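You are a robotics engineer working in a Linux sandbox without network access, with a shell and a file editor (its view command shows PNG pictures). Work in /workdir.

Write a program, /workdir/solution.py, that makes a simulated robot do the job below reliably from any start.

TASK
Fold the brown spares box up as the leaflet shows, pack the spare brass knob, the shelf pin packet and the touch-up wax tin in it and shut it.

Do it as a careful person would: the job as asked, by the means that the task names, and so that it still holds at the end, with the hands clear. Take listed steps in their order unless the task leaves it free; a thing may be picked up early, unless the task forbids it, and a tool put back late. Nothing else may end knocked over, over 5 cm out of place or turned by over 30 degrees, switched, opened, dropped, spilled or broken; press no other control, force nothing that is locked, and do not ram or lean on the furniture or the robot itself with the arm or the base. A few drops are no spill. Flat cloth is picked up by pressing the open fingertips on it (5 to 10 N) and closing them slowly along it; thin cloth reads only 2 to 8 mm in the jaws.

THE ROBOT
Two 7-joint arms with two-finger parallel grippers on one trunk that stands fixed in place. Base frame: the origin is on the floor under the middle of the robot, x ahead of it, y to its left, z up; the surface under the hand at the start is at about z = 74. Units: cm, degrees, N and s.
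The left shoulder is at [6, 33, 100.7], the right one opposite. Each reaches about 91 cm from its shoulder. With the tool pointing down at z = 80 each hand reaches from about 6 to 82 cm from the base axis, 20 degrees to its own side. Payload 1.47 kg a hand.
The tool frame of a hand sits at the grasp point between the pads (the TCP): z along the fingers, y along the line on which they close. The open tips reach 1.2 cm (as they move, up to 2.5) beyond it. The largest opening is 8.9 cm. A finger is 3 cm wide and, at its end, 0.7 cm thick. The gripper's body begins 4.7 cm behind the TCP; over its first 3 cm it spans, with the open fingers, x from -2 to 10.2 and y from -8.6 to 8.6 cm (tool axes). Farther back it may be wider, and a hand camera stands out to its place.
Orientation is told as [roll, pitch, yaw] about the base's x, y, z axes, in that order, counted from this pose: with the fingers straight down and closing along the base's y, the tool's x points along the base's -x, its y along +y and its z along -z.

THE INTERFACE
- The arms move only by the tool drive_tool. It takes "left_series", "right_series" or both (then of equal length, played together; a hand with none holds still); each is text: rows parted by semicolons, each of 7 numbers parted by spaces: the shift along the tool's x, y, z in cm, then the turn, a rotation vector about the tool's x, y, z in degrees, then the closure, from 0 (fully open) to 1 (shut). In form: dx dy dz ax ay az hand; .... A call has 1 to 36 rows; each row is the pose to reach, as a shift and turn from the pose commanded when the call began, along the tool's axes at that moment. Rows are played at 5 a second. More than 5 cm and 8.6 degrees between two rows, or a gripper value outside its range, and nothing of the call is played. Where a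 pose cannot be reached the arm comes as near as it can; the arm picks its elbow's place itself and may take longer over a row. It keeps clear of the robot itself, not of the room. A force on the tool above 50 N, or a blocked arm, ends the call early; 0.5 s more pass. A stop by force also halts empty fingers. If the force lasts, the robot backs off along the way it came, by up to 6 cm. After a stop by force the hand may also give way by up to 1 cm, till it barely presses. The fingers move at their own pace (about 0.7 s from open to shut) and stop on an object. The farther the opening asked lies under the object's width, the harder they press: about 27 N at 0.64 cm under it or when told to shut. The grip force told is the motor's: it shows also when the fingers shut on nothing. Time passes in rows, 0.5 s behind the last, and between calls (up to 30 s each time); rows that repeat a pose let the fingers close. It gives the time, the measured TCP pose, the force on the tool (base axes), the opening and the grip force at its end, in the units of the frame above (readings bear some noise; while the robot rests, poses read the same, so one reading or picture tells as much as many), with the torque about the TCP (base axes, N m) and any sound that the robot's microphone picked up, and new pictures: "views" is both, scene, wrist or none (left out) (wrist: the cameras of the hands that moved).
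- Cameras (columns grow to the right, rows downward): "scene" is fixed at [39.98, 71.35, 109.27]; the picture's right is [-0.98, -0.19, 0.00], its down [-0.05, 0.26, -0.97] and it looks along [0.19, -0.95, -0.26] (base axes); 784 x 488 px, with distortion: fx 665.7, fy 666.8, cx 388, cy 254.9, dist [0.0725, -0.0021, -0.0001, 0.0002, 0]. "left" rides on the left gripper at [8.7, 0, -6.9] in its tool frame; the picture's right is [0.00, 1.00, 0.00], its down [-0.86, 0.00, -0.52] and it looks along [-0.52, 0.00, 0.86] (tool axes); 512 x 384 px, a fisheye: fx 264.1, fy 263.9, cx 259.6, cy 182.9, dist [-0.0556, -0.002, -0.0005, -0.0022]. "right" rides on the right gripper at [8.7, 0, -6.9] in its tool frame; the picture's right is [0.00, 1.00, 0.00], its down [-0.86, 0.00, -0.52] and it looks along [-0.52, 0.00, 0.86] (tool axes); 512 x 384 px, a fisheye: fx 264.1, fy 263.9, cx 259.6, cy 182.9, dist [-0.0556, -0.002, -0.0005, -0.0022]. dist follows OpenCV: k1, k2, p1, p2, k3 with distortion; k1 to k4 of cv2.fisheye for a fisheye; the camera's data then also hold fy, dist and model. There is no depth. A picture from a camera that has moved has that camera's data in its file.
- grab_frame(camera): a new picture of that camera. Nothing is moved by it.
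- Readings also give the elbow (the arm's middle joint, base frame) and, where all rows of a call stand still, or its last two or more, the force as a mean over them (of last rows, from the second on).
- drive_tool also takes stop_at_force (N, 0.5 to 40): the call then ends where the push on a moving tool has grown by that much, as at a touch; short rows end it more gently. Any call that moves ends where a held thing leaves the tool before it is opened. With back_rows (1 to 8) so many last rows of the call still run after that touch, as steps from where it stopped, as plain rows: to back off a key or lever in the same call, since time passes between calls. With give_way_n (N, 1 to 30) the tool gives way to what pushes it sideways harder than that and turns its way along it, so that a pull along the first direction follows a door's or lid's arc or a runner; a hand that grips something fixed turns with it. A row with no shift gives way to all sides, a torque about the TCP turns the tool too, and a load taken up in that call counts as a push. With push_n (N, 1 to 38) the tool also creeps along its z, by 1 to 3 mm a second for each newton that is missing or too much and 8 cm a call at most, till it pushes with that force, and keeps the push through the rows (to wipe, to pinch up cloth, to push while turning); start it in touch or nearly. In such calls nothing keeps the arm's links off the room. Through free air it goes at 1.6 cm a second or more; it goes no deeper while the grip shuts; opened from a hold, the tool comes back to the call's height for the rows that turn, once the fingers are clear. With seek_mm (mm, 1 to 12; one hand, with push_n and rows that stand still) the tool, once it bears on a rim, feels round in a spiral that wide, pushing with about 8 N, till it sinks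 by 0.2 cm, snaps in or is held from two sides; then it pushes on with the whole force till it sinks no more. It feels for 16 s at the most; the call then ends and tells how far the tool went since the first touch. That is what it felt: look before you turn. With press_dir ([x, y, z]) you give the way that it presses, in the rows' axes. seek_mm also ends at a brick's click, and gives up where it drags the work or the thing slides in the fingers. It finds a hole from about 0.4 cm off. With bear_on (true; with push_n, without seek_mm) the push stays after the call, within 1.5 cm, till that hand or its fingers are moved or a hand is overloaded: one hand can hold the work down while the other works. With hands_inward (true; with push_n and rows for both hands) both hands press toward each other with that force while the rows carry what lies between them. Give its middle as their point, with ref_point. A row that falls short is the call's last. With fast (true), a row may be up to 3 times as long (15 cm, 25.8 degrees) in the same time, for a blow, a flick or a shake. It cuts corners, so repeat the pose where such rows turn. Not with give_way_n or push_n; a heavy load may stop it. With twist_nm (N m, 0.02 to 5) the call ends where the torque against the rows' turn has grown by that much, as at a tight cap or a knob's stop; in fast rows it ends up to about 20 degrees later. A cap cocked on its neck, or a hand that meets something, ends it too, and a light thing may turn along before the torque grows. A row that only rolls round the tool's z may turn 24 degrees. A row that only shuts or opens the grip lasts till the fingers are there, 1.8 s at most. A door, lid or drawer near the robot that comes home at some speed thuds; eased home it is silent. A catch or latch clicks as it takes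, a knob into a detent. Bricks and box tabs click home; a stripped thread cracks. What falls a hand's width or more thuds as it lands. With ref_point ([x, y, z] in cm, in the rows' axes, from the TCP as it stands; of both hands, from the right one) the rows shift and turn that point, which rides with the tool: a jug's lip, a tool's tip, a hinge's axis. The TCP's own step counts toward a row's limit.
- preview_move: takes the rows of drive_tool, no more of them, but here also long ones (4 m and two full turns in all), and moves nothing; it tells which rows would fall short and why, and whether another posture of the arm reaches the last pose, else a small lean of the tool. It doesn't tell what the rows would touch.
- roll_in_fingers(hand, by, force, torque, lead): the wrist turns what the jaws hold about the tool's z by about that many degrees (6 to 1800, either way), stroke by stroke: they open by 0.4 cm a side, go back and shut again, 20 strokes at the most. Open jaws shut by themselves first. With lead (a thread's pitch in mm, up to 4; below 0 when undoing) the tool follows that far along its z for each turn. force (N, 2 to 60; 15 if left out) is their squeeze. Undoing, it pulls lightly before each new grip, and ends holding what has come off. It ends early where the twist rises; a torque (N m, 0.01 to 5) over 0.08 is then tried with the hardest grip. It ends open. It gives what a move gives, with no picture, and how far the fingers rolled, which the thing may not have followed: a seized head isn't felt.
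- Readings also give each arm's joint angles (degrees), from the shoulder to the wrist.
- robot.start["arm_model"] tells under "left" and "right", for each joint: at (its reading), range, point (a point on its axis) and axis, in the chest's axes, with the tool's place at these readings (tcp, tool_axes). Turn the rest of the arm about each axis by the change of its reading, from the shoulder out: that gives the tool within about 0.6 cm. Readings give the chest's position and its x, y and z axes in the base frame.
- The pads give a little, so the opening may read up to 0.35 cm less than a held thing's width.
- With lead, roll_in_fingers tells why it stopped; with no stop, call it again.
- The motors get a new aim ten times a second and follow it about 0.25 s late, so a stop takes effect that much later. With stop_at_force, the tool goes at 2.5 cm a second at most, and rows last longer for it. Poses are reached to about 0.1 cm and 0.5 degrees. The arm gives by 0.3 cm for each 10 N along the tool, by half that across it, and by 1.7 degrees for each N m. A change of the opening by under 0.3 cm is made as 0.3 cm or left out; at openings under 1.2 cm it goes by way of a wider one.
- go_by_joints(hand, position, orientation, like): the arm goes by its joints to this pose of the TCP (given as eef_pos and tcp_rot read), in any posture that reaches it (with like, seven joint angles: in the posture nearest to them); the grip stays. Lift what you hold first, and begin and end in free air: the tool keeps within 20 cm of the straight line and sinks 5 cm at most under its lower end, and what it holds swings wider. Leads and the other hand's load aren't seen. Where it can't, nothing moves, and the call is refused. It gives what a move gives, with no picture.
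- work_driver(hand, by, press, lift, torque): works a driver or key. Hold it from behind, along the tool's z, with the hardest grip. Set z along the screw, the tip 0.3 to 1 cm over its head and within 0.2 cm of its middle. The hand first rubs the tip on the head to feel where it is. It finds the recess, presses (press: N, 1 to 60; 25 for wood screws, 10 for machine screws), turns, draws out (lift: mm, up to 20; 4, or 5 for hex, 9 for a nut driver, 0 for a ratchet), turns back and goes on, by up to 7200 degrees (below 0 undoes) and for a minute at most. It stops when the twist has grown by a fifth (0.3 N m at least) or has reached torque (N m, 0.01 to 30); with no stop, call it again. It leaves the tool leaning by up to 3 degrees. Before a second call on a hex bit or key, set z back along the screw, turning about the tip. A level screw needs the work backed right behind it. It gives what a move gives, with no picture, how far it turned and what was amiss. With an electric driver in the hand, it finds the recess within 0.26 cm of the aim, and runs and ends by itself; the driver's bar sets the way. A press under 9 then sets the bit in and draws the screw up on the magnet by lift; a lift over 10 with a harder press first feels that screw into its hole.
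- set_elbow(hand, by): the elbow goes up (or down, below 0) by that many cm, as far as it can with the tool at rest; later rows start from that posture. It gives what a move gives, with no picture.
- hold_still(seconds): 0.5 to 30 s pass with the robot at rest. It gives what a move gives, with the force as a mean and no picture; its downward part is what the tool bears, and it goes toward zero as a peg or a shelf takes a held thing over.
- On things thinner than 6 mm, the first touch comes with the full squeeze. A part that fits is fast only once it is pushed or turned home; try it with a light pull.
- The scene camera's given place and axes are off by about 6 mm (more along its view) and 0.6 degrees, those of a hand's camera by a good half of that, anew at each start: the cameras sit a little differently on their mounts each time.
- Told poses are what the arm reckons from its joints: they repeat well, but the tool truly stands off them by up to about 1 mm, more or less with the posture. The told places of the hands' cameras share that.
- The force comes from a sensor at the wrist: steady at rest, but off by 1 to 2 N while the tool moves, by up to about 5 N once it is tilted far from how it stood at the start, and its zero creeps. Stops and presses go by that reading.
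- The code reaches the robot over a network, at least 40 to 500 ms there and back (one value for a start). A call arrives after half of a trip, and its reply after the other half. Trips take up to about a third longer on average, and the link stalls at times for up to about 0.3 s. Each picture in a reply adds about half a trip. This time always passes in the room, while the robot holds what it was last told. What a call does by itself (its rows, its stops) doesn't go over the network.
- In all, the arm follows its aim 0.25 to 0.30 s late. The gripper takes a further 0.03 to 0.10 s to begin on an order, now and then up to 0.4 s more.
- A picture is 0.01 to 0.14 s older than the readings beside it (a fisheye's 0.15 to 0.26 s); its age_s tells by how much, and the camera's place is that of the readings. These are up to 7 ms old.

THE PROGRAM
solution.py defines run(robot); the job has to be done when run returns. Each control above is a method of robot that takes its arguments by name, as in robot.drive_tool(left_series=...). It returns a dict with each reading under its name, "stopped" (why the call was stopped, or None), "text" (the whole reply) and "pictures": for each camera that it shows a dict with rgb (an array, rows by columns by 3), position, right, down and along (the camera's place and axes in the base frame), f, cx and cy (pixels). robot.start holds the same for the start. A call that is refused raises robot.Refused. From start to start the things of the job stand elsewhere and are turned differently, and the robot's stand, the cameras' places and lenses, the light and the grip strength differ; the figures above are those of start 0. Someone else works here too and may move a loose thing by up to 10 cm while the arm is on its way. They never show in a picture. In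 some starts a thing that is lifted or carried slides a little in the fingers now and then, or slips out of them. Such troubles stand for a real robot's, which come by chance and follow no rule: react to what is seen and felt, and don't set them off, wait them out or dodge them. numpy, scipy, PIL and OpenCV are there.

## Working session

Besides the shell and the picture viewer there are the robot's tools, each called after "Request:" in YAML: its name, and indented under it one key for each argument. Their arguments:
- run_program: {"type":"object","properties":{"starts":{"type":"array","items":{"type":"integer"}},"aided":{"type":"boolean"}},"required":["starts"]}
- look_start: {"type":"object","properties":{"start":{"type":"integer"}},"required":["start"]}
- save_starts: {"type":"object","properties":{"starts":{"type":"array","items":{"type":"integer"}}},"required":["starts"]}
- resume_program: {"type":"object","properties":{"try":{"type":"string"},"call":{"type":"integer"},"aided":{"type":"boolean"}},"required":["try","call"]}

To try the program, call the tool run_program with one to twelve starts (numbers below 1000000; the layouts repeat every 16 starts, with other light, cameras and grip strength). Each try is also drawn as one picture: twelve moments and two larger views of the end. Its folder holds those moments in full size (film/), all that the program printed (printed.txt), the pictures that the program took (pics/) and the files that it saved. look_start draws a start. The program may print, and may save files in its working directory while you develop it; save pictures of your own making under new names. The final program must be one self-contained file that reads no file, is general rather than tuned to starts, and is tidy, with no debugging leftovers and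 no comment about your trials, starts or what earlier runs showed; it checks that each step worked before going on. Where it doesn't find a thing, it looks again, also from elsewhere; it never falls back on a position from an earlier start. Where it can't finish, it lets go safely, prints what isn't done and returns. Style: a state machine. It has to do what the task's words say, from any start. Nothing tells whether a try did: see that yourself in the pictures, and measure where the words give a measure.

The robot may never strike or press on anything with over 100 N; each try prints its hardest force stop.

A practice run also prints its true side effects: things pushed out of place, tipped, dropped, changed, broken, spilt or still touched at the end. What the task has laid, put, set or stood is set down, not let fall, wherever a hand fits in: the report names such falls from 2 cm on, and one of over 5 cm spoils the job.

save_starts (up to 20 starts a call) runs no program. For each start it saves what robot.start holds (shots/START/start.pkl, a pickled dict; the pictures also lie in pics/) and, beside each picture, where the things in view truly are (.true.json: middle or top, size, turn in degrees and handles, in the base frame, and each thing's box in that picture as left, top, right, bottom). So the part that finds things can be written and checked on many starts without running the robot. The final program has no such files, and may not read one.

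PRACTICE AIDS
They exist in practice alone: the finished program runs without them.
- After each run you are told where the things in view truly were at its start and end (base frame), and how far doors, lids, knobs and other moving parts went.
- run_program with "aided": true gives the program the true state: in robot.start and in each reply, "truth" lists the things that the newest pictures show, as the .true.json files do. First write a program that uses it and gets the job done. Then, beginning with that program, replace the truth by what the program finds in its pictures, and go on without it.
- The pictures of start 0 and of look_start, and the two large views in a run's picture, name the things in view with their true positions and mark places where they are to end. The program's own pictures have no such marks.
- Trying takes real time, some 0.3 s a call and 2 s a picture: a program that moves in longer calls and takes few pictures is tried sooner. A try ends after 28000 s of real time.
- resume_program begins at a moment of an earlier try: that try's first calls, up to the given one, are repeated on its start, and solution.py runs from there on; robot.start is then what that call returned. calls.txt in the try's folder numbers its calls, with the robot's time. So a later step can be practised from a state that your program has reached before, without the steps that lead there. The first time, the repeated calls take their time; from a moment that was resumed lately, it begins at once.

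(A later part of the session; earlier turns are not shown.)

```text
truly, parts that move: brown spares box right side turns from 90 (shut) to 0 (open) degrees: -0 at the start, -0 to 142.6 on the way, 90 at the end; brown spares box right front ear turns from 90 (shut) to 0 (open) degrees: -0 at the start, -13 to 144.6 on the way, 89.6 at the end; brown spares box right back ear turns from 90 (shut) to 0 (open) degrees: 0 at the start, -13.3 to 149.6 on the way, 90 at the end; brown spares box front wall turns from 90 (shut) to 0 (open) degrees: -0 at the start, -0 to 93.5 on the way, 89.5 at the end; brown spares box back wall turns from 90 (shut) to 0 (open) degrees: -0 at the start, -0.4 to 90.5 on the way, 88.3 at the end; brown spares box wall top turns from 90 (shut) to 0 (open) degrees: -0 at the start, -0 to 96.8 on the way, 86 at the end; brown spares box inner wall turns from 90 (shut) to 0 (open) degrees: 0 at the start, 0 to 110.4 on the way, 94.4 at the end; brown spares box left side turns from 90 (shut) to 0 (open) degrees: -0 at the start, -0 to 141.5 on the way, 89.9 at the end
FAILED roll_front injected call 183
FAILED pack the touch-up wax tin is not in the fingers call 320
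FAILED tuck_flap the lid flap stands at 15 degrees call 391
FAILED tuck_flap the lid flap stands at 15 degrees call 415
FAILED tuck_flap the lid stands at 84 degrees call 439
FAILED tuck_flap the lid flap stands at 15 degrees call 463
The box is folded, packed and shut.

start 86: the program ran to its end; ended at 764 s after 355 calls; force stops 0; side effects: none; picture: runs/052_start86/film.png
truly, at the start (base frame, cm): brown spares box middle [64.9, -4.3, 74.1], turned -178.0 degrees; spare brass knob middle [58.0, 19.7, 75.8], turned -7.0 degrees; brown spares box inside top [65.0, -4.5, 74.3], turned -178.0 degrees; shelf pin packet middle [58.9, 27.4, 75.3], turned -1.0 degrees; touch-up wax tin middle [59.9, 35.2, 75.3], turned -7.0 degrees; brown spares box right side middle [54.4, -4.6, 74.1], turned to -0.0 degrees (shut 90.0, open 0.0); brown spares box right back ear middle [54.7, -14.1, 74.1], turned to 0.0 degrees (shut 90.0, open 0.0); brown spares box right front ear middle [54.1, 5.1, 74.1], turned to -0.0 degrees (shut 90.0, open 0.0); brown spares box right lid wing middle [56.0, -23.5, 74.1], turned to 0.0 degrees (shut 90.0, open 0.0); brown spares box back wall middle [65.2, -13.9, 74.1], turned to -0.0 degrees (shut 90.0, open 0.0); spares dish middle [58.9, 27.4, 74.7], turned -7.0 degrees; brown spares box front wall middle [64.7, 5.3, 74.1], turned to -0.0 degrees (shut 90.0, open 0.0); brown spares box lid middle [65.5, -22.9, 74.1], turned to 0.0 degrees (shut 90.0, open 0.0); brown spares box wall top middle [64.6, 8.0, 74.1], turned to -0.0 degrees (shut 90.0, open 0.0); brown spares box inner wall middle [64.5, 10.7, 74.1], turned to 0.0 degrees (shut 90.0, open 0.0); brown spares box left side middle [75.5, -4.0, 74.1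], turned to -0.0 degrees (shut 90.0, open 0.0)
truly, at the end (base frame, cm): brown spares box middle [51.8, -6.7, 74.1], turned -175.0 degrees; brown spares box inside top [51.8, -6.9, 74.3], turned -175.0 degrees; brown spares box wall top middle [51.2, 0.1, 79.0], turned to 84.2 degrees (shut 90.0, open 0.0); brown spares box front wall middle [51.1, 0.4, 76.6], turned to 89.5 degrees (shut 90.0, open 0.0); brown spares box inner wall middle [51.2, -0.2, 76.7], turned to 96.3 degrees (shut 90.0, open 0.0); brown spares box lid flap middle [51.2, -0.6, 77.0], turned to 87.5 degrees (shut 90.0, open 0.0); spares dish middle [59.0, 27.4, 74.7], turned -7.0 degrees; brown spares box lid middle [51.8, -7.3, 79.0], turned to 91.1 degrees (shut 90.0, open 0.0); brown spares box right lid wing middle [44.1, -7.7, 77.1], turned to 87.8 degrees (shut 90.0, open 0.0); brown spares box left side middle [59.9, -6.0, 76.6], turned to 90.0 degrees (shut 90.0, open 0.0); brown spares box right side middle [43.6, -7.4, 76.6], turned to 90.0 degrees (shut 90.0, open 0.0); brown spares box back wall middle [52.4, -13.9, 76.6], turned to 88.9 degrees (shut 90.0, open 0.0); brown spares box right back ear middle [46.9, -14.0, 76.5], turned to 89.7 degrees (shut 90.0, open 0.0); spares box leaflet middle [88.2, -2.4, 87.3], turned -92.0 degrees
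truly, parts that move: brown spares box right side turns from 90 (shut) to 0 (open) degrees: -0 at the start, -0.4 to 142.6 on the way, 90 at the end; brown spares box right back ear turns from 90 (shut) to 0 (open) degrees: 0 at the start, -13.2 to 153.1 on the way, 89.7 at the end; brown spares box right front ear turns from 90 (shut) to 0 (open) degrees: -0 at the start, -13 to 147.9 on the way, 89.6 at the end; brown spares box right lid wing turns from 90 (shut) to 0 (open) degrees: 0 at the start, 0 to 104.9 on the way, 87.8 at the end; brown spares box back wall turns from 90 (shut) to 0 (open) degrees: -0 at the start, -0.4 to 90.5 on the way, 88.9 at the end; brown spares box front wall turns from 90 (shut) to 0 (open) degrees: -0 at the start, -0 to 93.1 on the way, 89.5 at the end; brown spares box lid turns from 90 (shut) to 0 (open) degrees: 0 at the start, -0.2 to 91.1 on the way, 91.1 at the end; brown spares box wall top turns from 90 (shut) to 0 (open) degrees: -0 at the start, -0 to 97.6 on the way, 84.2 at the end
The box is folded, packed and shut.

start 87: the program ran to its end; ended at 718 s after 376 calls; force stops 0; side effects: none; picture: runs/052_start87/film.png
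truly, at the start (base frame, cm): brown spares box middle [64.2, -5.4, 74.1], turned -163.0 degrees; spare brass knob middle [76.0, 29.0, 75.8], turned 126.0 degrees; brown spares box inside top [64.3, -5.5, 74.3], turned -163.0 degrees; shelf pin packet middle [69.7, 24.4, 75.3], turned 132.0 degrees; touch-up wax tin middle [63.4, 19.8, 75.3], turned 126.0 degrees; brown spares box right back ear middle [57.0, -17.6, 74.1], turned to 0.0 degrees (shut 90.0, open 0.0); brown spares box right side middle [54.1, -8.5, 74.1], turned to -0.0 degrees (shut 90.0, open 0.0); brown spares box right lid wing middle [60.8, -26.3, 74.1], turned to 0.0 degrees (shut 90.0, open 0.0); brown spares box back wall middle [67.1, -14.5, 74.1], turned to -0.0 degrees (shut 90.0, open 0.0); brown spares box right front ear middle [51.2, 0.8, 74.1], turned to -0.0 degrees (shut 90.0, open 0.0); brown spares box lid middle [69.7, -23.1, 74.1], turned to 0.0 degrees (shut 90.0, open 0.0); brown spares box front wall middle [61.4, 3.8, 74.1], turned to -0.0 degrees (shut 90.0, open 0.0); brown spares box wall top middle [60.5, 6.4, 74.1], turned to -0.0 degrees (shut 90.0, open 0.0); brown spares box lid flap middle [72.3, -31.3, 74.1], turned to 0.0 degrees (shut 90.0, open 0.0); brown spares box left back ear middle [77.1, -11.3, 74.1], turned to 0.0 degrees (shut 90.0, open 0.0); brown spares box inner wall middle [59.7, 9.0, 74.1], turned to 0.0 degrees (shut 90.0, open 0.0)
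truly, at the end (base frame, cm): brown spares box middle [51.9, -4.7, 74.1], turned -175.0 degrees; brown spares box inside top [52.0, -4.9, 74.3], turned -175.0 degrees; brown spares box wall top middle [51.4, 2.1, 79.0], turned to 83.3 degrees (shut 90.0, open 0.0); brown spares box front wall middle [51.3, 2.5, 76.6], turned to 89.5 degrees (shut 90.0, open 0.0); brown spares box inner wall middle [51.4, 1.8, 76.7], turned to 97.1 degrees (shut 90.0, open 0.0); brown spares box lid flap middle [51.4, 1.4, 77.0], turned to 87.0 degrees (shut 90.0, open 0.0); brown spares box lid middle [52.0, -5.3, 79.0], turned to 91.5 degrees (shut 90.0, open 0.0); brown spares box right lid wing middle [44.2, -5.7, 77.2], turned to 87.8 degrees (shut 90.0, open 0.0); brown spares box left side middle [60.1, -4.0, 76.6], turned to 90.0 degrees (shut 90.0, open 0.0); brown spares box right side middle [43.8, -5.4, 76.6], turned to 89.8 degrees (shut 90.0, open 0.0); spares dish middle [69.7, 24.5, 74.7], turned 126.0 degrees; brown spares box back wall middle [52.5, -11.9, 76.6], turned to 88.4 degrees (shut 90.0, open 0.0)
truly, parts that move: brown spares box right back ear turns from 90 (shut) to 0 (open) degrees: 0 at the start, -13.6 to 153.7 on the way, 90 at the end; brown spares box right side turns from 90 (shut) to 0 (open) degrees: -0 at the start, -0.8 to 142.8 on the way, 89.8 at the end; brown spares box right lid wing turns from 90 (shut) to 0 (open) degrees: 0 at the start, 0 to 104.3 on the way, 87.8 at the end; brown spares box back wall turns from 90 (shut) to 0 (open) degrees: -0 at the start, -0.6 to 90.5 on the way, 88.4 at the end; brown spares box right front ear turns from 90 (shut) to 0 (open) degrees: -0 at the start, -13.4 to 145.2 on the way, 89.6 at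 the end; brown spares box lid turns from 90 (shut) to 0 (open) degrees: 0 at the start, -0.2 to 91.5 on the way, 91.5 at the end; brown spares box front wall turns from 90 (shut) to 0 (open) degrees: -0 at the start, -0.1 to 93.1 on the way, 89.5 at the end; brown spares box wall top turns from 90 (shut) to 0 (open) degrees: -0 at the start, -0 to 98.1 on the way, 83.3 at the end
FAILED slide_blank the box was not found in the pictures call 9
The box is folded, packed and shut.

start 88: the program ran to its end; ended at 635 s after 352 calls; force stops 0; side effects: none; picture: runs/052_start88/film.png
truly, at the start (base frame, cm): brown spares box middle [48.3, -14.7, 74.1], turned 169.0 degrees; spare brass knob middle [55.2, 18.6, 75.8], turned 115.0 degrees; brown spares box inside top [48.2, -14.9, 74.3], turned 169.0 degrees; shelf pin packet middle [48.1, 15.3, 75.3], turned 121.0 degrees; touch-up wax tin middle [41.1, 12.0, 75.3], turned 115.0 degrees; brown spares box right side middle [37.9, -12.7, 74.1], turned to -0.0 degrees (shut 90.0, open 0.0); brown spares box front wall middle [50.2, -5.4, 74.1], turned to -0.0 degrees (shut 90.0, open 0.0); brown spares box right front ear middle [39.9, -3.1, 74.1], turned to -0.0 degrees (shut 90.0, open 0.0); brown spares box wall top middle [50.7, -2.7, 74.1], turned to -0.0 degrees (shut 90.0, open 0.0); brown spares box back wall middle [46.4, -24.1, 74.1], turned to -0.0 degrees (shut 90.0, open 0.0); brown spares box right back ear middle [36.0, -22.0, 74.1], turned to 0.0 degrees (shut 90.0, open 0.0); brown spares box inner wall middle [51.2, 0.0, 74.1], turned to 0.0 degrees (shut 90.0, open 0.0); brown spares box left side middle [58.6, -16.8, 74.1], turned to -0.0 degrees (shut 90.0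, open 0.0); brown spares box left front ear middle [60.5, -7.3, 74.1], turned to -0.0 degrees (shut 90.0, open 0.0); brown spares box left back ear middle [56.7, -26.2, 74.1], turned to 0.0 degrees (shut 90.0, open 0.0); brown spares box lid middle [44.6, -33.0, 74.1], turned to 0.0 degrees (shut 90.0, open 0.0)
truly, at the end (base frame, cm): brown spares box inside top [46.6, -15.6, 74.3], turned -178.0 degrees; brown spares box wall top middle [46.4, -8.6, 79.0], turned to 82.4 degrees (shut 90.0, open 0.0); spares dish middle [48.1, 15.3, 74.7], turned 115.0 degrees; brown spares box front wall middle [46.4, -8.2, 76.6], turned to 89.5 degrees (shut 90.0, open 0.0); brown spares box inner wall middle [46.4, -8.9, 76.7], turned to 97.0 degrees (shut 90.0, open 0.0); brown spares box lid flap middle [46.4, -9.3, 77.0], turned to 88.5 degrees (shut 90.0, open 0.0); brown spares box lid middle [46.6, -16.0, 79.0], turned to 91.1 degrees (shut 90.0, open 0.0); brown spares box right lid wing middle [38.8, -16.0, 77.2], turned to 87.8 degrees (shut 90.0, open 0.0); brown spares box left lid wing middle [54.4, -15.5, 77.2], turned to 87.8 degrees (shut 90.0, open 0.0); brown spares box right side middle [38.5, -15.7, 76.6], turned to 90.0 degrees (shut 90.0, open 0.0); brown spares box left side middle [54.8, -15.2, 76.6], turned to 90.0 degrees (shut 90.0, open 0.0); brown spares box back wall middle [46.8, -22.6, 76.6], turned to 88.8 degrees (shut 90.0, open 0.0); spares box leaflet middle [74.6, -30.5, 87.3], turned -93.0 degrees
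truly, parts that move: brown spares box right side turns from 90 (shut) to 0 (open) degrees: -0 at the start, -0 to 141.5 on the way, 90 at the end; brown spares box front wall turns from 90 (shut) to 0 (open) degrees: -0 at the start, -0.1 to 95.1 on the way, 89.5 at the end; brown spares box right front ear turns from 90 (shut) to 0 (open) degrees: -0 at the start, -10.9 to 145.4 on the way, 89.6 at the end; brown spares box wall top turns from 90 (shut) to 0 (open) degrees: -0 at the start, -0 to 97.9 on the way, 82.4 at the end; brown spares box back wall turns from 90 (shut) to 0 (open) degrees: -0 at the start, -0.4 to 90.5 on the way, 88.8 at the end; brown spares box right back ear turns from 90 (shut) to 0 (open) degrees: 0 at the start, -11.1 to 152.4 on the way, 90 at the end; brown spares box inner wall turns from 90 (shut) to 0 (open) degrees: 0 at the start, 0 to 105.1 on the way, 97 at the end; brown spares box left side turns from 90 (shut) to 0 (open) degrees: -0 at the start, -0 to 140.8 on the way, 90 at the end
The box is folded, packed and shut.

start 90: the program ran to its end; ended at 669 s after 354 calls; force stops 0; side effects: none; picture: runs/052_start90/film.png
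truly, at the start (base frame, cm): brown spares box middle [48.2, -5.3, 74.1], turned 150.0 degrees; spare brass knob middle [44.4, 35.4, 75.8], turned 177.0 degrees; brown spares box inside top [48.2, -5.4, 74.3], turned 150.0 degrees; shelf pin packet middle [44.0, 27.6, 75.3], turned -177.0 degrees; touch-up wax tin middle [43.6, 19.8, 75.3], turned 177.0 degrees; brown spares box back wall middle [43.4, -13.6, 74.1], turned to -0.0 degrees (shut 90.0, open 0.0); brown spares box right side middle [39.1, 0.0, 74.1], turned to -0.0 degrees (shut 90.0, open 0.0); brown spares box right back ear middle [34.3, -8.2, 74.1], turned to 0.0 degrees (shut 90.0, open 0.0); brown spares box left side middle [57.4, -10.6, 74.1], turned to -0.0 degrees (shut 90.0, open 0.0); brown spares box left back ear middle [52.6, -18.8, 74.1], turned to 0.0 degrees (shut 90.0, open 0.0); brown spares box front wall middle [53.0, 3.0, 74.1], turned to -0.0 degrees (shut 90.0, open 0.0); spares dish middle [44.0, 27.6, 74.7], turned 177.0 degrees; brown spares box lid middle [38.9, -21.4, 74.1], turned to -0.0 degrees (shut 90.0, open 0.0); brown spares box wall top middle [54.4, 5.4, 74.1], turned to -0.0 degrees (shut 90.0, open 0.0); brown spares box right front ear middle [44.0, 8.4, 74.1], turned to -0.0 degrees (shut 90.0, open 0.0); brown spares box right lid wing middle [30.5, -16.9, 74.1], turned to 0.0 degrees (shut 90.0, open 0.0)
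truly, at the end (base frame, cm): brown spares box inside top [51.2, -7.0, 74.3], turned -176.0 degrees; brown spares box wall top middle [50.6, 0.0, 79.0], turned to 82.3 degrees (shut 90.0, open 0.0); brown spares box front wall middle [50.6, 0.3, 76.6], turned to 89.5 degrees (shut 90.0, open 0.0); brown spares box inner wall middle [50.6, -0.3, 76.7], turned to 98.0 degrees (shut 90.0, open 0.0); brown spares box lid flap middle [50.7, -0.8, 77.0], turned to 87.2 degrees (shut 90.0, open 0.0); spares dish middle [44.0, 27.6, 74.7], turned 177.0 degrees; brown spares box lid middle [51.2, -7.5, 79.0], turned to 91.4 degrees (shut 90.0, open 0.0); brown spares box left lid wing middle [58.9, -6.6, 77.2], turned to 87.8 degrees (shut 90.0, open 0.0); brown spares box right lid wing middle [43.4, -7.8, 77.2], turned to 87.8 degrees (shut 90.0, open 0.0); brown spares box left side middle [59.3, -6.2, 76.6], turned to 90.0 degrees (shut 90.0, open 0.0); brown spares box right side middle [43.0, -7.5, 76.6], turned to 90.0 degrees (shut 90.0, open 0.0); brown spares box back wall middle [51.7, -14.0, 76.6], turned to 88.4 degrees (shut 90.0, open 0.0); spares box leaflet middle [85.2, -15.4, 87.3], turned -81.0 degrees
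truly, parts that move: brown spares box back wall turns from 90 (shut) to 0 (open) degrees: -0 at the start, -0.7 to 90.5 on the way, 88.4 at the end; brown spares box right side turns from 90 (shut) to 0 (open) degrees: -0 at the start, -0 to 143.2 on the way, 90 at the end; brown spares box right back ear turns from 90 (shut) to 0 (open) degrees: 0 at the start, -14.4 to 153.9 on the way, 90 at the end; brown spares box left side turns from 90 (shut) to 0 (open) degrees: -0 at the start, -0 to 142.3 on the way, 90 at the end; brown spares box left back ear turns from 90 (shut) to 0 (open) degrees: 0 at the start, -12.4 to 154.7 on the way, 90 at the end; brown spares box front wall turns from 90 (shut) to 0 (open) degrees: -0 at the start, -0.1 to 93.2 on the way, 89.5 at the end; brown spares box lid turns from 90 (shut) to 0 (open) degrees: -0 at the start, -0.2 to 91.4 on the way, 91.4 at the end; brown spares box wall top turns from 90 (shut) to 0 (open) degrees: -0 at the start, -0 to 98 on the way, 82.3 at the end
The box is folded, packed and shut.

start 91: the program ran to its end; ended at 642 s after 353 calls; force stops 0; side effects: none; picture: runs/052_start91/film.png
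truly, at the start (base frame, cm): brown spares box middle [52.0, -18.9, 74.1], turned -154.0 degrees; spare brass knob middle [62.2, 8.7, 75.8], turned 1.0 degrees; brown spares box inside top [52.1, -19.1, 74.3], turned -154.0 degrees; shelf pin packet middle [62.0, 16.5, 75.3], turned 7.0 degrees; touch-up wax tin middle [61.9, 24.3, 75.3], turned 1.0 degrees; brown spares box right side middle [42.5, -23.6, 74.1], turned to 0.0 degrees (shut 90.0, open 0.0); brown spares box right front ear middle [38.2, -14.8, 74.1], turned to -0.0 degrees (shut 90.0, open 0.0); brown spares box front wall middle [47.8, -10.3, 74.1], turned to -0.0 degrees (shut 90.0, open 0.0); brown spares box wall top middle [46.6, -7.9, 74.1], turned to -0.0 degrees (shut 90.0, open 0.0); brown spares box inner wall middle [45.4, -5.5, 74.1], turned to 0.0 degrees (shut 90.0, open 0.0); spares dish middle [62.0, 16.5, 74.7], turned 1.0 degrees; brown spares box right back ear middle [46.7, -32.1, 74.1], turned to 0.0 degrees (shut 90.0, open 0.0); brown spares box back wall middle [56.2, -27.5, 74.1], turned to -0.0 degrees (shut 90.0, open 0.0); brown spares box left side middle [61.5, -14.3, 74.1], turned to -0.0 degrees (shut 90.0, open 0.0); brown spares box left front ear middle [57.2, -5.5, 74.1], turned to -0.0 degrees (shut 90.0, open 0.0); brown spares box right lid wing middle [51.8, -40.1, 74.1], turned to 0.0 degrees (shut 90.0, open 0.0)
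truly, at the end (base frame, cm): brown spares box middle [50.2, -14.0, 74.1], turned -178.0 degrees; brown spares box inside top [50.2, -14.2, 74.3], turned -178.0 degrees; brown spares box wall top middle [49.9, -7.1, 79.0], turned to 82.6 degrees (shut 90.0, open 0.0); brown spares box front wall middle [49.9, -6.8, 76.6], turned to 89.5 degrees (shut 90.0, open 0.0); brown spares box inner wall middle [49.9, -7.5, 76.7], turned to 97.7 degrees (shut 90.0, open 0.0); brown spares box lid flap middle [50.0, -7.8, 77.0], turned to 88.2 degrees (shut 90.0, open 0.0); spares dish middle [62.0, 16.5, 74.7], turned 1.0 degrees; brown spares box lid middle [50.2, -14.5, 79.0], turned to 90.5 degrees (shut 90.0, open 0.0); brown spares box left side middle [58.3, -13.7, 76.6], turned to 90.0 degrees (shut 90.0, open 0.0); brown spares box right lid wing middle [42.4, -14.5, 77.2], turned to 87.7 degrees (shut 90.0, open 0.0); brown spares box right side middle [42.0, -14.3, 76.6], turned to 89.5 degrees (shut 90.0, open 0.0); brown spares box back wall middle [50.4, -21.2, 76.6], turned to 89.3 degrees (shut 90.0, open 0.0); spares box leaflet middle [87.1, -27.5, 87.3], turned -95.0 degrees
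truly, parts that move: brown spares box right side turns from 90 (shut) to 0 (open) degrees: 0 at the start, -0.4 to 142.9 on the way, 89.5 at the end; brown spares box right front ear turns from 90 (shut) to 0 (open) degrees: -0 at the start, -13.6 to 147.8 on the way, 89.6 at the end; brown spares box front wall turns from 90 (shut) to 0 (open) degrees: -0 at the start, -0.1 to 93.1 on the way, 89.5 at the end; brown spares box wall top turns from 90 (shut) to 0 (open) degrees: -0 at the start, -0 to 97.7 on the way, 82.6 at the end; brown spares box inner wall turns from 90 (shut) to 0 (open) degrees: 0 at the start, 0 to 109.9 on the way, 97.7 at the end; brown spares box right back ear turns from 90 (shut) to 0 (open) degrees: 0 at the start, -13.8 to 153.3 on the way, 90 at the end; brown spares box back wall turns from 90 (shut) to 0 (open) degrees: -0 at the start, -0.4 to 90.5 on the way, 89.3 at the end; brown spares box left side turns from 90 (shut) to 0 (open) degrees: -0 at the start, -0 to 142.3 on the way, 90 at the end
The box is folded, packed and shut.

start 92: the program ran to its end; ended at 703 s after 354 calls; force stops 0; side effects: none; picture: runs/052_start92/film.png
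truly, at the start (base frame, cm): brown spares box middle [49.3, -12.8, 74.1], turned 156.0 degrees; spare brass knob middle [46.4, 11.5, 75.8], turned -58.0 degrees; brown spares box inside top [49.3, -13.0, 74.3], turned 156.0 degrees; shelf pin packet middle [53.1, 15.6, 75.3], turned -52.0 degrees; touch-up wax tin middle [59.7, 19.7, 75.3], turned -58.0 degrees; spares dish middle [53.1, 15.6, 74.7], turned -58.0 degrees; brown spares box right side middle [39.7, -8.5, 74.1], turned to -0.0 degrees (shut 90.0, open 0.0); brown spares box back wall middle [45.5, -21.6, 74.1], turned to -0.0 degrees (shut 90.0, open 0.0); brown spares box right back ear middle [35.9, -17.3, 74.1], turned to 0.0 degrees (shut 90.0, open 0.0); brown spares box front wall middle [53.2, -4.1, 74.1], turned to -0.0 degrees (shut 90.0, open 0.0); brown spares box right front ear middle [43.6, 0.4, 74.1], turned to -0.0 degrees (shut 90.0, open 0.0); brown spares box wall top middle [54.3, -1.6, 74.1], turned to -0.0 degrees (shut 90.0, open 0.0); brown spares box left side middle [59.0, -17.1, 74.1], turned to -0.0 degrees (shut 90.0, open 0.0); brown spares box left back ear middle [55.1, -25.8, 74.1], turned to 0.0 degrees (shut 90.0, open 0.0); brown spares box lid middle [41.8, -29.9, 74.1], turned to 0.0 degrees (shut 90.0, open 0.0); brown spares box inner wall middle [55.4, 0.9, 74.1], turned to 0.0 degrees (shut 90.0, open 0.0)
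truly, at the end (base frame, cm): brown spares box middle [50.5, -16.6, 74.1], turned 180.0 degrees; brown spares box inside top [50.5, -16.8, 74.3], turned 180.0 degrees; brown spares box wall top middle [50.5, -9.8, 79.0], turned to 85.7 degrees (shut 90.0, open 0.0); brown spares box front wall middle [50.5, -9.4, 76.6], turned to 89.5 degrees (shut 90.0, open 0.0); brown spares box inner wall middle [50.5, -10.1, 76.6], turned to 94.8 degrees (shut 90.0, open 0.0); brown spares box lid flap middle [50.5, -10.5, 77.0], turned to 87.7 degrees (shut 90.0, open 0.0); spares dish middle [53.1, 15.6, 74.7], turned -58.0 degrees; brown spares box lid middle [50.5, -17.2, 79.0], turned to 90.9 degrees (shut 90.0, open 0.0); brown spares box left lid wing middle [58.3, -16.9, 77.1], turned to 87.8 degrees (shut 90.0, open 0.0); brown spares box right lid wing middle [42.8, -16.9, 77.1], turned to 87.8 degrees (shut 90.0, open 0.0); brown spares box left side middle [58.7, -16.6, 76.6], turned to 90.0 degrees (shut 90.0, open 0.0); brown spares box right side middle [42.4, -16.6, 76.6], turned to 90.0 degrees (shut 90.0, open 0.0); brown spares box back wall middle [50.5, -23.8, 76.6], turned to 89.1 degrees (shut 90.0, open 0.0); spares box leaflet middle [82.4, -3.1, 87.3], turned -95.0 degrees
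truly, parts that move: brown spares box right side turns from 90 (shut) to 0 (open) degrees: -0 at the start, -0 to 142.8 on the way, 90 at the end; brown spares box back wall turns from 90 (shut) to 0 (open) degrees: -0 at the start, -0.7 to 90.5 on the way, 89.1 at the end; brown spares box right back ear turns from 90 (shut) to 0 (open) degrees: 0 at the start, -13.4 to 152.8 on the way, 89.6 at the end; brown spares box front wall turns from 90 (shut) to 0 (open) degrees: -0 at the start, -0 to 92.7 on the way, 89.5 at the end; brown spares box right front ear turns from 90 (shut) to 0 (open) degrees: -0 at the start, -13.2 to 146.2 on the way, 89.6 at the end; brown spares box wall top turns from 90 (shut) to 0 (open) degrees: -0 at the start, -0 to 98.4 on the way, 85.7 at the end; brown spares box left side turns from 90 (shut) to 0 (open) degrees: -0 at the start, -0 to 141.8 on the way, 90 at the end; brown spares box left back ear turns from 90 (shut) to 0 (open) degrees: 0 at the start, -11.3 to 151.8 on the way, 89.6 at the end
The box is folded, packed and shut.

start 93: the program ran to its end; ended at 721 s after 355 calls; force stops 0; side effects: none; picture: runs/052_start93/film.png
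truly, at the start (base frame, cm): brown spares box middle [54.3, -2.6, 74.1], turned 160.0 degrees; spare brass knob middle [38.4, 24.5, 75.8], turned -95.0 degrees; brown spares box inside top [54.2, -2.7, 74.3], turned 160.0 degrees; shelf pin packet middle [46.2, 23.8, 75.3], turned -89.0 degrees; touch-up wax tin middle [54.0, 23.1, 75.3], turned -95.0 degrees; brown spares box right side middle [44.4, 1.1, 74.1], turned to -0.0 degrees (shut 90.0, open 0.0); brown spares box right back ear middle [41.1, -7.9, 74.1], turned to 0.0 degrees (shut 90.0, open 0.0); brown spares box back wall middle [51.0, -11.6, 74.1], turned to -0.0 degrees (shut 90.0, open 0.0); brown spares box right front ear middle [47.7, 10.2, 74.1], turned to -0.0 degrees (shut 90.0, open 0.0); brown spares box front wall middle [57.6, 6.4, 74.1], turned to -0.0 degrees (shut 90.0, open 0.0); brown spares box right lid wing middle [38.8, -17.0, 74.1], turned to 0.0 degrees (shut 90.0, open 0.0); brown spares box lid middle [47.8, -20.0, 74.1], turned to 0.0 degrees (shut 90.0, open 0.0); brown spares box wall top middle [58.5, 9.0, 74.1], turned to -0.0 degrees (shut 90.0, open 0.0); brown spares box left side middle [64.2, -6.2, 74.1], turned to -0.0 degrees (shut 90.0, open 0.0); brown spares box left back ear middle [60.9, -15.1, 74.1], turned to 0.0 degrees (shut 90.0, open 0.0); brown spares box inner wall middle [59.4, 11.5, 74.1], turned to 0.0 degrees (shut 90.0, open 0.0)
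truly, at the end (base frame, cm): brown spares box middle [47.3, -4.6, 74.1], turned -174.0 degrees; brown spares box inside top [47.3, -4.8, 74.3], turned -174.0 degrees; brown spares box wall top middle [46.6, 2.2, 79.0], turned to 84.6 degrees (shut 90.0, open 0.0); spares dish middle [46.2, 23.8, 74.7], turned -95.0 degrees; brown spares box front wall middle [46.6, 2.5, 76.6], turned to 89.5 degrees (shut 90.0, open 0.0); brown spares box inner wall middle [46.6, 1.9, 76.6], turned to 95.9 degrees (shut 90.0, open 0.0); brown spares box lid flap middle [46.7, 1.5, 77.0], turned to 88.1 degrees (shut 90.0, open 0.0); brown spares box lid middle [47.4, -5.2, 79.0], turned to 90.6 degrees (shut 90.0, open 0.0); brown spares box right lid wing middle [39.6, -5.7, 77.1], turned to 87.8 degrees (shut 90.0, open 0.0); brown spares box left side middle [55.4, -3.8, 76.6], turned to 90.0 degrees (shut 90.0, open 0.0); brown spares box right side middle [39.2, -5.5, 76.6], turned to 90.0 degrees (shut 90.0, open 0.0); brown spares box back wall middle [48.1, -11.8, 76.6], turned to 89.4 degrees (shut 90.0, open 0.0); spares box leaflet middle [79.0, -4.0, 87.3], turned -99.0 degrees
truly, parts that move: brown spares box right side turns from 90 (shut) to 0 (open) degrees: -0 at the start, -0 to 141.6 on the way, 90 at the end; brown spares box right back ear turns from 90 (shut) to 0 (open) degrees: 0 at the start, -11.1 to 151.8 on the way, 89.6 at the end; brown spares box back wall turns from 90 (shut) to 0 (open) degrees: -0 at the start, -0.7 to 90.5 on the way, 89.4 at the end; brown spares box right front ear turns from 90 (shut) to 0 (open) degrees: -0 at the start, -10.8 to 147 on the way, 89.6 at the end; brown spares box front wall turns from 90 (shut) to 0 (open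) degrees: -0 at the start, -0 to 93.4 on the way, 89.5 at the end; brown spares box right lid wing turns from 90 (shut) to 0 (open) degrees: 0 at the start, 0 to 104.9 on the way, 87.8 at the end; brown spares box lid turns from 90 (shut) to 0 (open) degrees: 0 at the start, 0 to 90.6 on the way, 90.6 at the end; brown spares box wall top turns from 90 (shut) to 0 (open) degrees: -0 at the start, -0 to 98 on the way, 84.6 at the end
The box is folded, packed and shut.

start 95: the program ran to its end; ended at 697 s after 351 calls; force stops 0; side effects: none; picture: runs/052_start95/film.png
truly, at the start (base frame, cm): brown spares box middle [58.6, -8.9, 74.1], turned 166.0 degrees; spare brass knob middle [62.5, 17.3, 75.8], turned -49.0 degrees; brown spares box inside top [58.6, -9.0, 74.3], turned 166.0 degrees; shelf pin packet middle [68.4, 22.4, 75.3], turned -43.0 degrees; touch-up wax tin middle [74.2, 27.5, 75.3], turned -49.0 degrees; brown spares box right back ear middle [46.1, -15.6, 74.1], turned to 0.0 degrees (shut 90.0, open 0.0); brown spares box right side middle [48.3, -6.4, 74.1], turned to -0.0 degrees (shut 90.0, open 0.0); brown spares box back wall middle [56.4, -18.2, 74.1], turned to -0.0 degrees (shut 90.0, open 0.0); brown spares box right lid wing middle [44.9, -25.0, 74.1], turned to 0.0 degrees (shut 90.0, open 0.0); brown spares box right front ear middle [50.7, 3.1, 74.1], turned to -0.0 degrees (shut 90.0, open 0.0); brown spares box lid middle [54.2, -27.0, 74.1], turned to -0.0 degrees (shut 90.0, open 0.0); brown spares box front wall middle [60.9, 0.5, 74.1], turned to -0.0 degrees (shut 90.0, open 0.0); brown spares box wall top middle [61.5, 3.1, 74.1], turned to -0.0 degrees (shut 90.0, open 0.0); brown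 spares box left back ear middle [66.6, -20.6, 74.1], turned to 0.0 degrees (shut 90.0, open 0.0); brown spares box left side middle [68.9, -11.3, 74.1], turned to -0.0 degrees (shut 90.0, open 0.0); brown spares box inner wall middle [62.2, 5.7, 74.1], turned to 0.0 degrees (shut 90.0, open 0.0)
truly, at the end (base frame, cm): brown spares box middle [52.1, -7.7, 74.1], turned -177.0 degrees; brown spares box inside top [52.1, -7.9, 74.3], turned -177.0 degrees; brown spares box wall top middle [51.7, -0.9, 79.0], turned to 86.8 degrees (shut 90.0, open 0.0); brown spares box front wall middle [51.7, -0.5, 76.6], turned to 89.4 degrees (shut 90.0, open 0.0); brown spares box inner wall middle [51.8, -1.2, 76.6], turned to 93.3 degrees (shut 90.0, open 0.0); brown spares box lid flap middle [51.8, -1.6, 77.0], turned to 88.1 degrees (shut 90.0, open 0.0); brown spares box lid middle [52.1, -8.3, 78.9], turned to 90.9 degrees (shut 90.0, open 0.0); spares dish middle [68.4, 22.4, 74.7], turned -49.0 degrees; brown spares box right lid wing middle [44.4, -8.4, 77.1], turned to 87.8 degrees (shut 90.0, open 0.0); brown spares box left lid wing middle [59.9, -7.6, 77.1], turned to 87.8 degrees (shut 90.0, open 0.0); brown spares box right side middle [44.0, -8.2, 76.6], turned to 90.0 degrees (shut 90.0, open 0.0); brown spares box left side middle [60.3, -7.3, 76.6], turned to 90.0 degrees (shut 90.0, open 0.0); brown spares box back wall middle [52.5, -14.9, 76.6], turned to 89.1 degrees (shut 90.0, open 0.0); spares box leaflet middle [88.2, -26.2, 87.3], turned -93.0 degrees
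truly, parts that move: brown spares box right back ear turns from 90 (shut) to 0 (open) degrees: 0 at the start, -13.1 to 153.3 on the way, 90 at the end; brown spares box right side turns from 90 (shut) to 0 (open) degrees: -0 at the start, -0.9 to 142.6 on the way, 90 at the end; brown spares box back wall turns from 90 (shut) to 0 (open) degrees: -0 at the start, -0.5 to 90.5 on the way, 89.1 at the end; brown spares box right lid wing turns from 90 (shut) to 0 (open) degrees: 0 at the start, 0 to 104.8 on the way, 87.8 at the end; brown spares box right front ear turns from 90 (shut) to 0 (open) degrees: -0 at the start, -12.8 to 145.4 on the way, 89.6 at the end; brown spares box lid turns from 90 (shut) to 0 (open) degrees: -0 at the start, -0.2 to 90.9 on the way, 90.9 at the end; brown spares box front wall turns from 90 (shut) to 0 (open) degrees: -0 at the start, -0 to 93.2 on the way, 89.4 at the end; brown spares box wall top turns from 90 (shut) to 0 (open) degrees: -0 at the start, -0 to 97.7 on the way, 86.8 at the end
The box is folded, packed and shut.

start 96: the program ran to its end; ended at 834 s after 399 calls; force stops 0; side effects: none; picture: runs/052_start96/film.png
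truly, at the start (base frame, cm): brown spares box middle [60.2, -16.4, 74.1], turned 159.0 degrees; spare brass knob middle [55.8, 15.2, 75.8], turned -113.0 degrees; brown spares box inside top [60.2, -16.6, 74.3], turned 159.0 degrees; shelf pin packet middle [63.0, 12.1, 75.3], turned -107.0 degrees; touch-up wax tin middle [70.2, 9.1, 75.3], turned -113.0 degrees; spares dish middle [63.0, 12.1, 74.7], turned -113.0 degrees; brown spares box back wall middle [56.8, -25.4, 74.1], turned to -0.0 degrees (shut 90.0, open 0.0); brown spares box left back ear middle [66.7, -29.0, 74.1], turned to 0.0 degrees (shut 90.0, open 0.0); brown spares box lid middle [53.7, -33.9, 74.1], turned to -0.0 degrees (shut 90.0, open 0.0); brown spares box left lid wing middle [62.5, -37.5, 74.1], turned to 0.0 degrees (shut 90.0, open 0.0); brown spares box left side middle [70.1, -20.1, 74.1], turned to -0.0 degrees (shut 90.0, open 0.0); brown spares box right back ear middle [47.0, -21.6, 74.1], turned to 0.0 degrees (shut 90.0, open 0.0); brown spares box right lid wing middle [44.7, -30.8, 74.1], turned to 0.0 degrees (shut 90.0, open 0.0); brown spares box lid flap middle [50.6, -41.9, 74.1], turned to 0.0 degrees (shut 90.0, open 0.0); brown spares box right front ear middle [53.8, -3.6, 74.1], turned to -0.0 degrees (shut 90.0, open 0.0); brown spares box right side middle [50.3, -12.7, 74.1], turned to -0.0 degrees (shut 90.0, open 0.0)
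truly, at the end (base frame, cm): brown spares box middle [50.5, -11.9, 74.1], turned -178.0 degrees; brown spares box inside top [50.5, -12.0, 74.3], turned -178.0 degrees; brown spares box wall top middle [50.3, -5.0, 79.0], turned to 88.3 degrees (shut 90.0, open 0.0); brown spares box front wall middle [50.2, -4.7, 76.6], turned to 89.5 degrees (shut 90.0, open 0.0); brown spares box inner wall middle [50.3, -5.3, 76.6], turned to 92.2 degrees (shut 90.0, open 0.0); brown spares box lid flap middle [50.3, -5.8, 77.0], turned to 86.7 degrees (shut 90.0, open 0.0); spares dish middle [63.0, 12.1, 74.7], turned -113.0 degrees; brown spares box lid middle [50.5, -12.5, 78.9], turned to 91.7 degrees (shut 90.0, open 0.0); brown spares box right lid wing middle [42.8, -12.5, 77.1], turned to 87.8 degrees (shut 90.0, open 0.0); brown spares box left side middle [58.7, -11.5, 76.6], turned to 89.9 degrees (shut 90.0, open 0.0); brown spares box right side middle [42.4, -12.2, 76.6], turned to 90.0 degrees (shut 90.0, open 0.0); brown spares box back wall middle [50.8, -19.1, 76.6], turned to 88.4 degrees (shut 90.0, open 0.0)
truly, parts that move: brown spares box back wall turns from 90 (shut) to 0 (open) degrees: -0 at the start, -0.6 to 90.5 on the way, 88.4 at the end; brown spares box left back ear turns from 90 (shut) to 0 (open) degrees: 0 at the start, -10.4 to 154.3 on the way, 90.4 at the end; brown spares box lid turns from 90 (shut) to 0 (open) degrees: -0 at the start, -0.1 to 91.7 on the way, 91.7 at the end; brown spares box left lid wing turns from 90 (shut) to 0 (open) degrees: 0 at the start, 0 to 105 on the way, 87.8 at the end; brown spares box left side turns from 90 (shut) to 0 (open) degrees: -0 at the start, -0 to 141.3 on the way, 89.9 at the end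; brown spares box right back ear turns from 90 (shut) to 0 (open) degrees: 0 at the start, -13 to 152 on the way, 89.5 at the end; brown spares box right lid wing turns from 90 (shut) to 0 (open) degrees: 0 at the start, 0 to 104.4 on the way, 87.8 at the end; brown spares box lid flap turns from 90 (shut) to 0 (open) degrees: 0 at the start, 0 to 111.1 on the way, 86.7 at the end
FAILED tuck_flap the lid flap stands at 15 degrees call 348
FAILED tuck_flap the lid flap stands at 48 degrees call 372
The box is folded, packed and shut.
```

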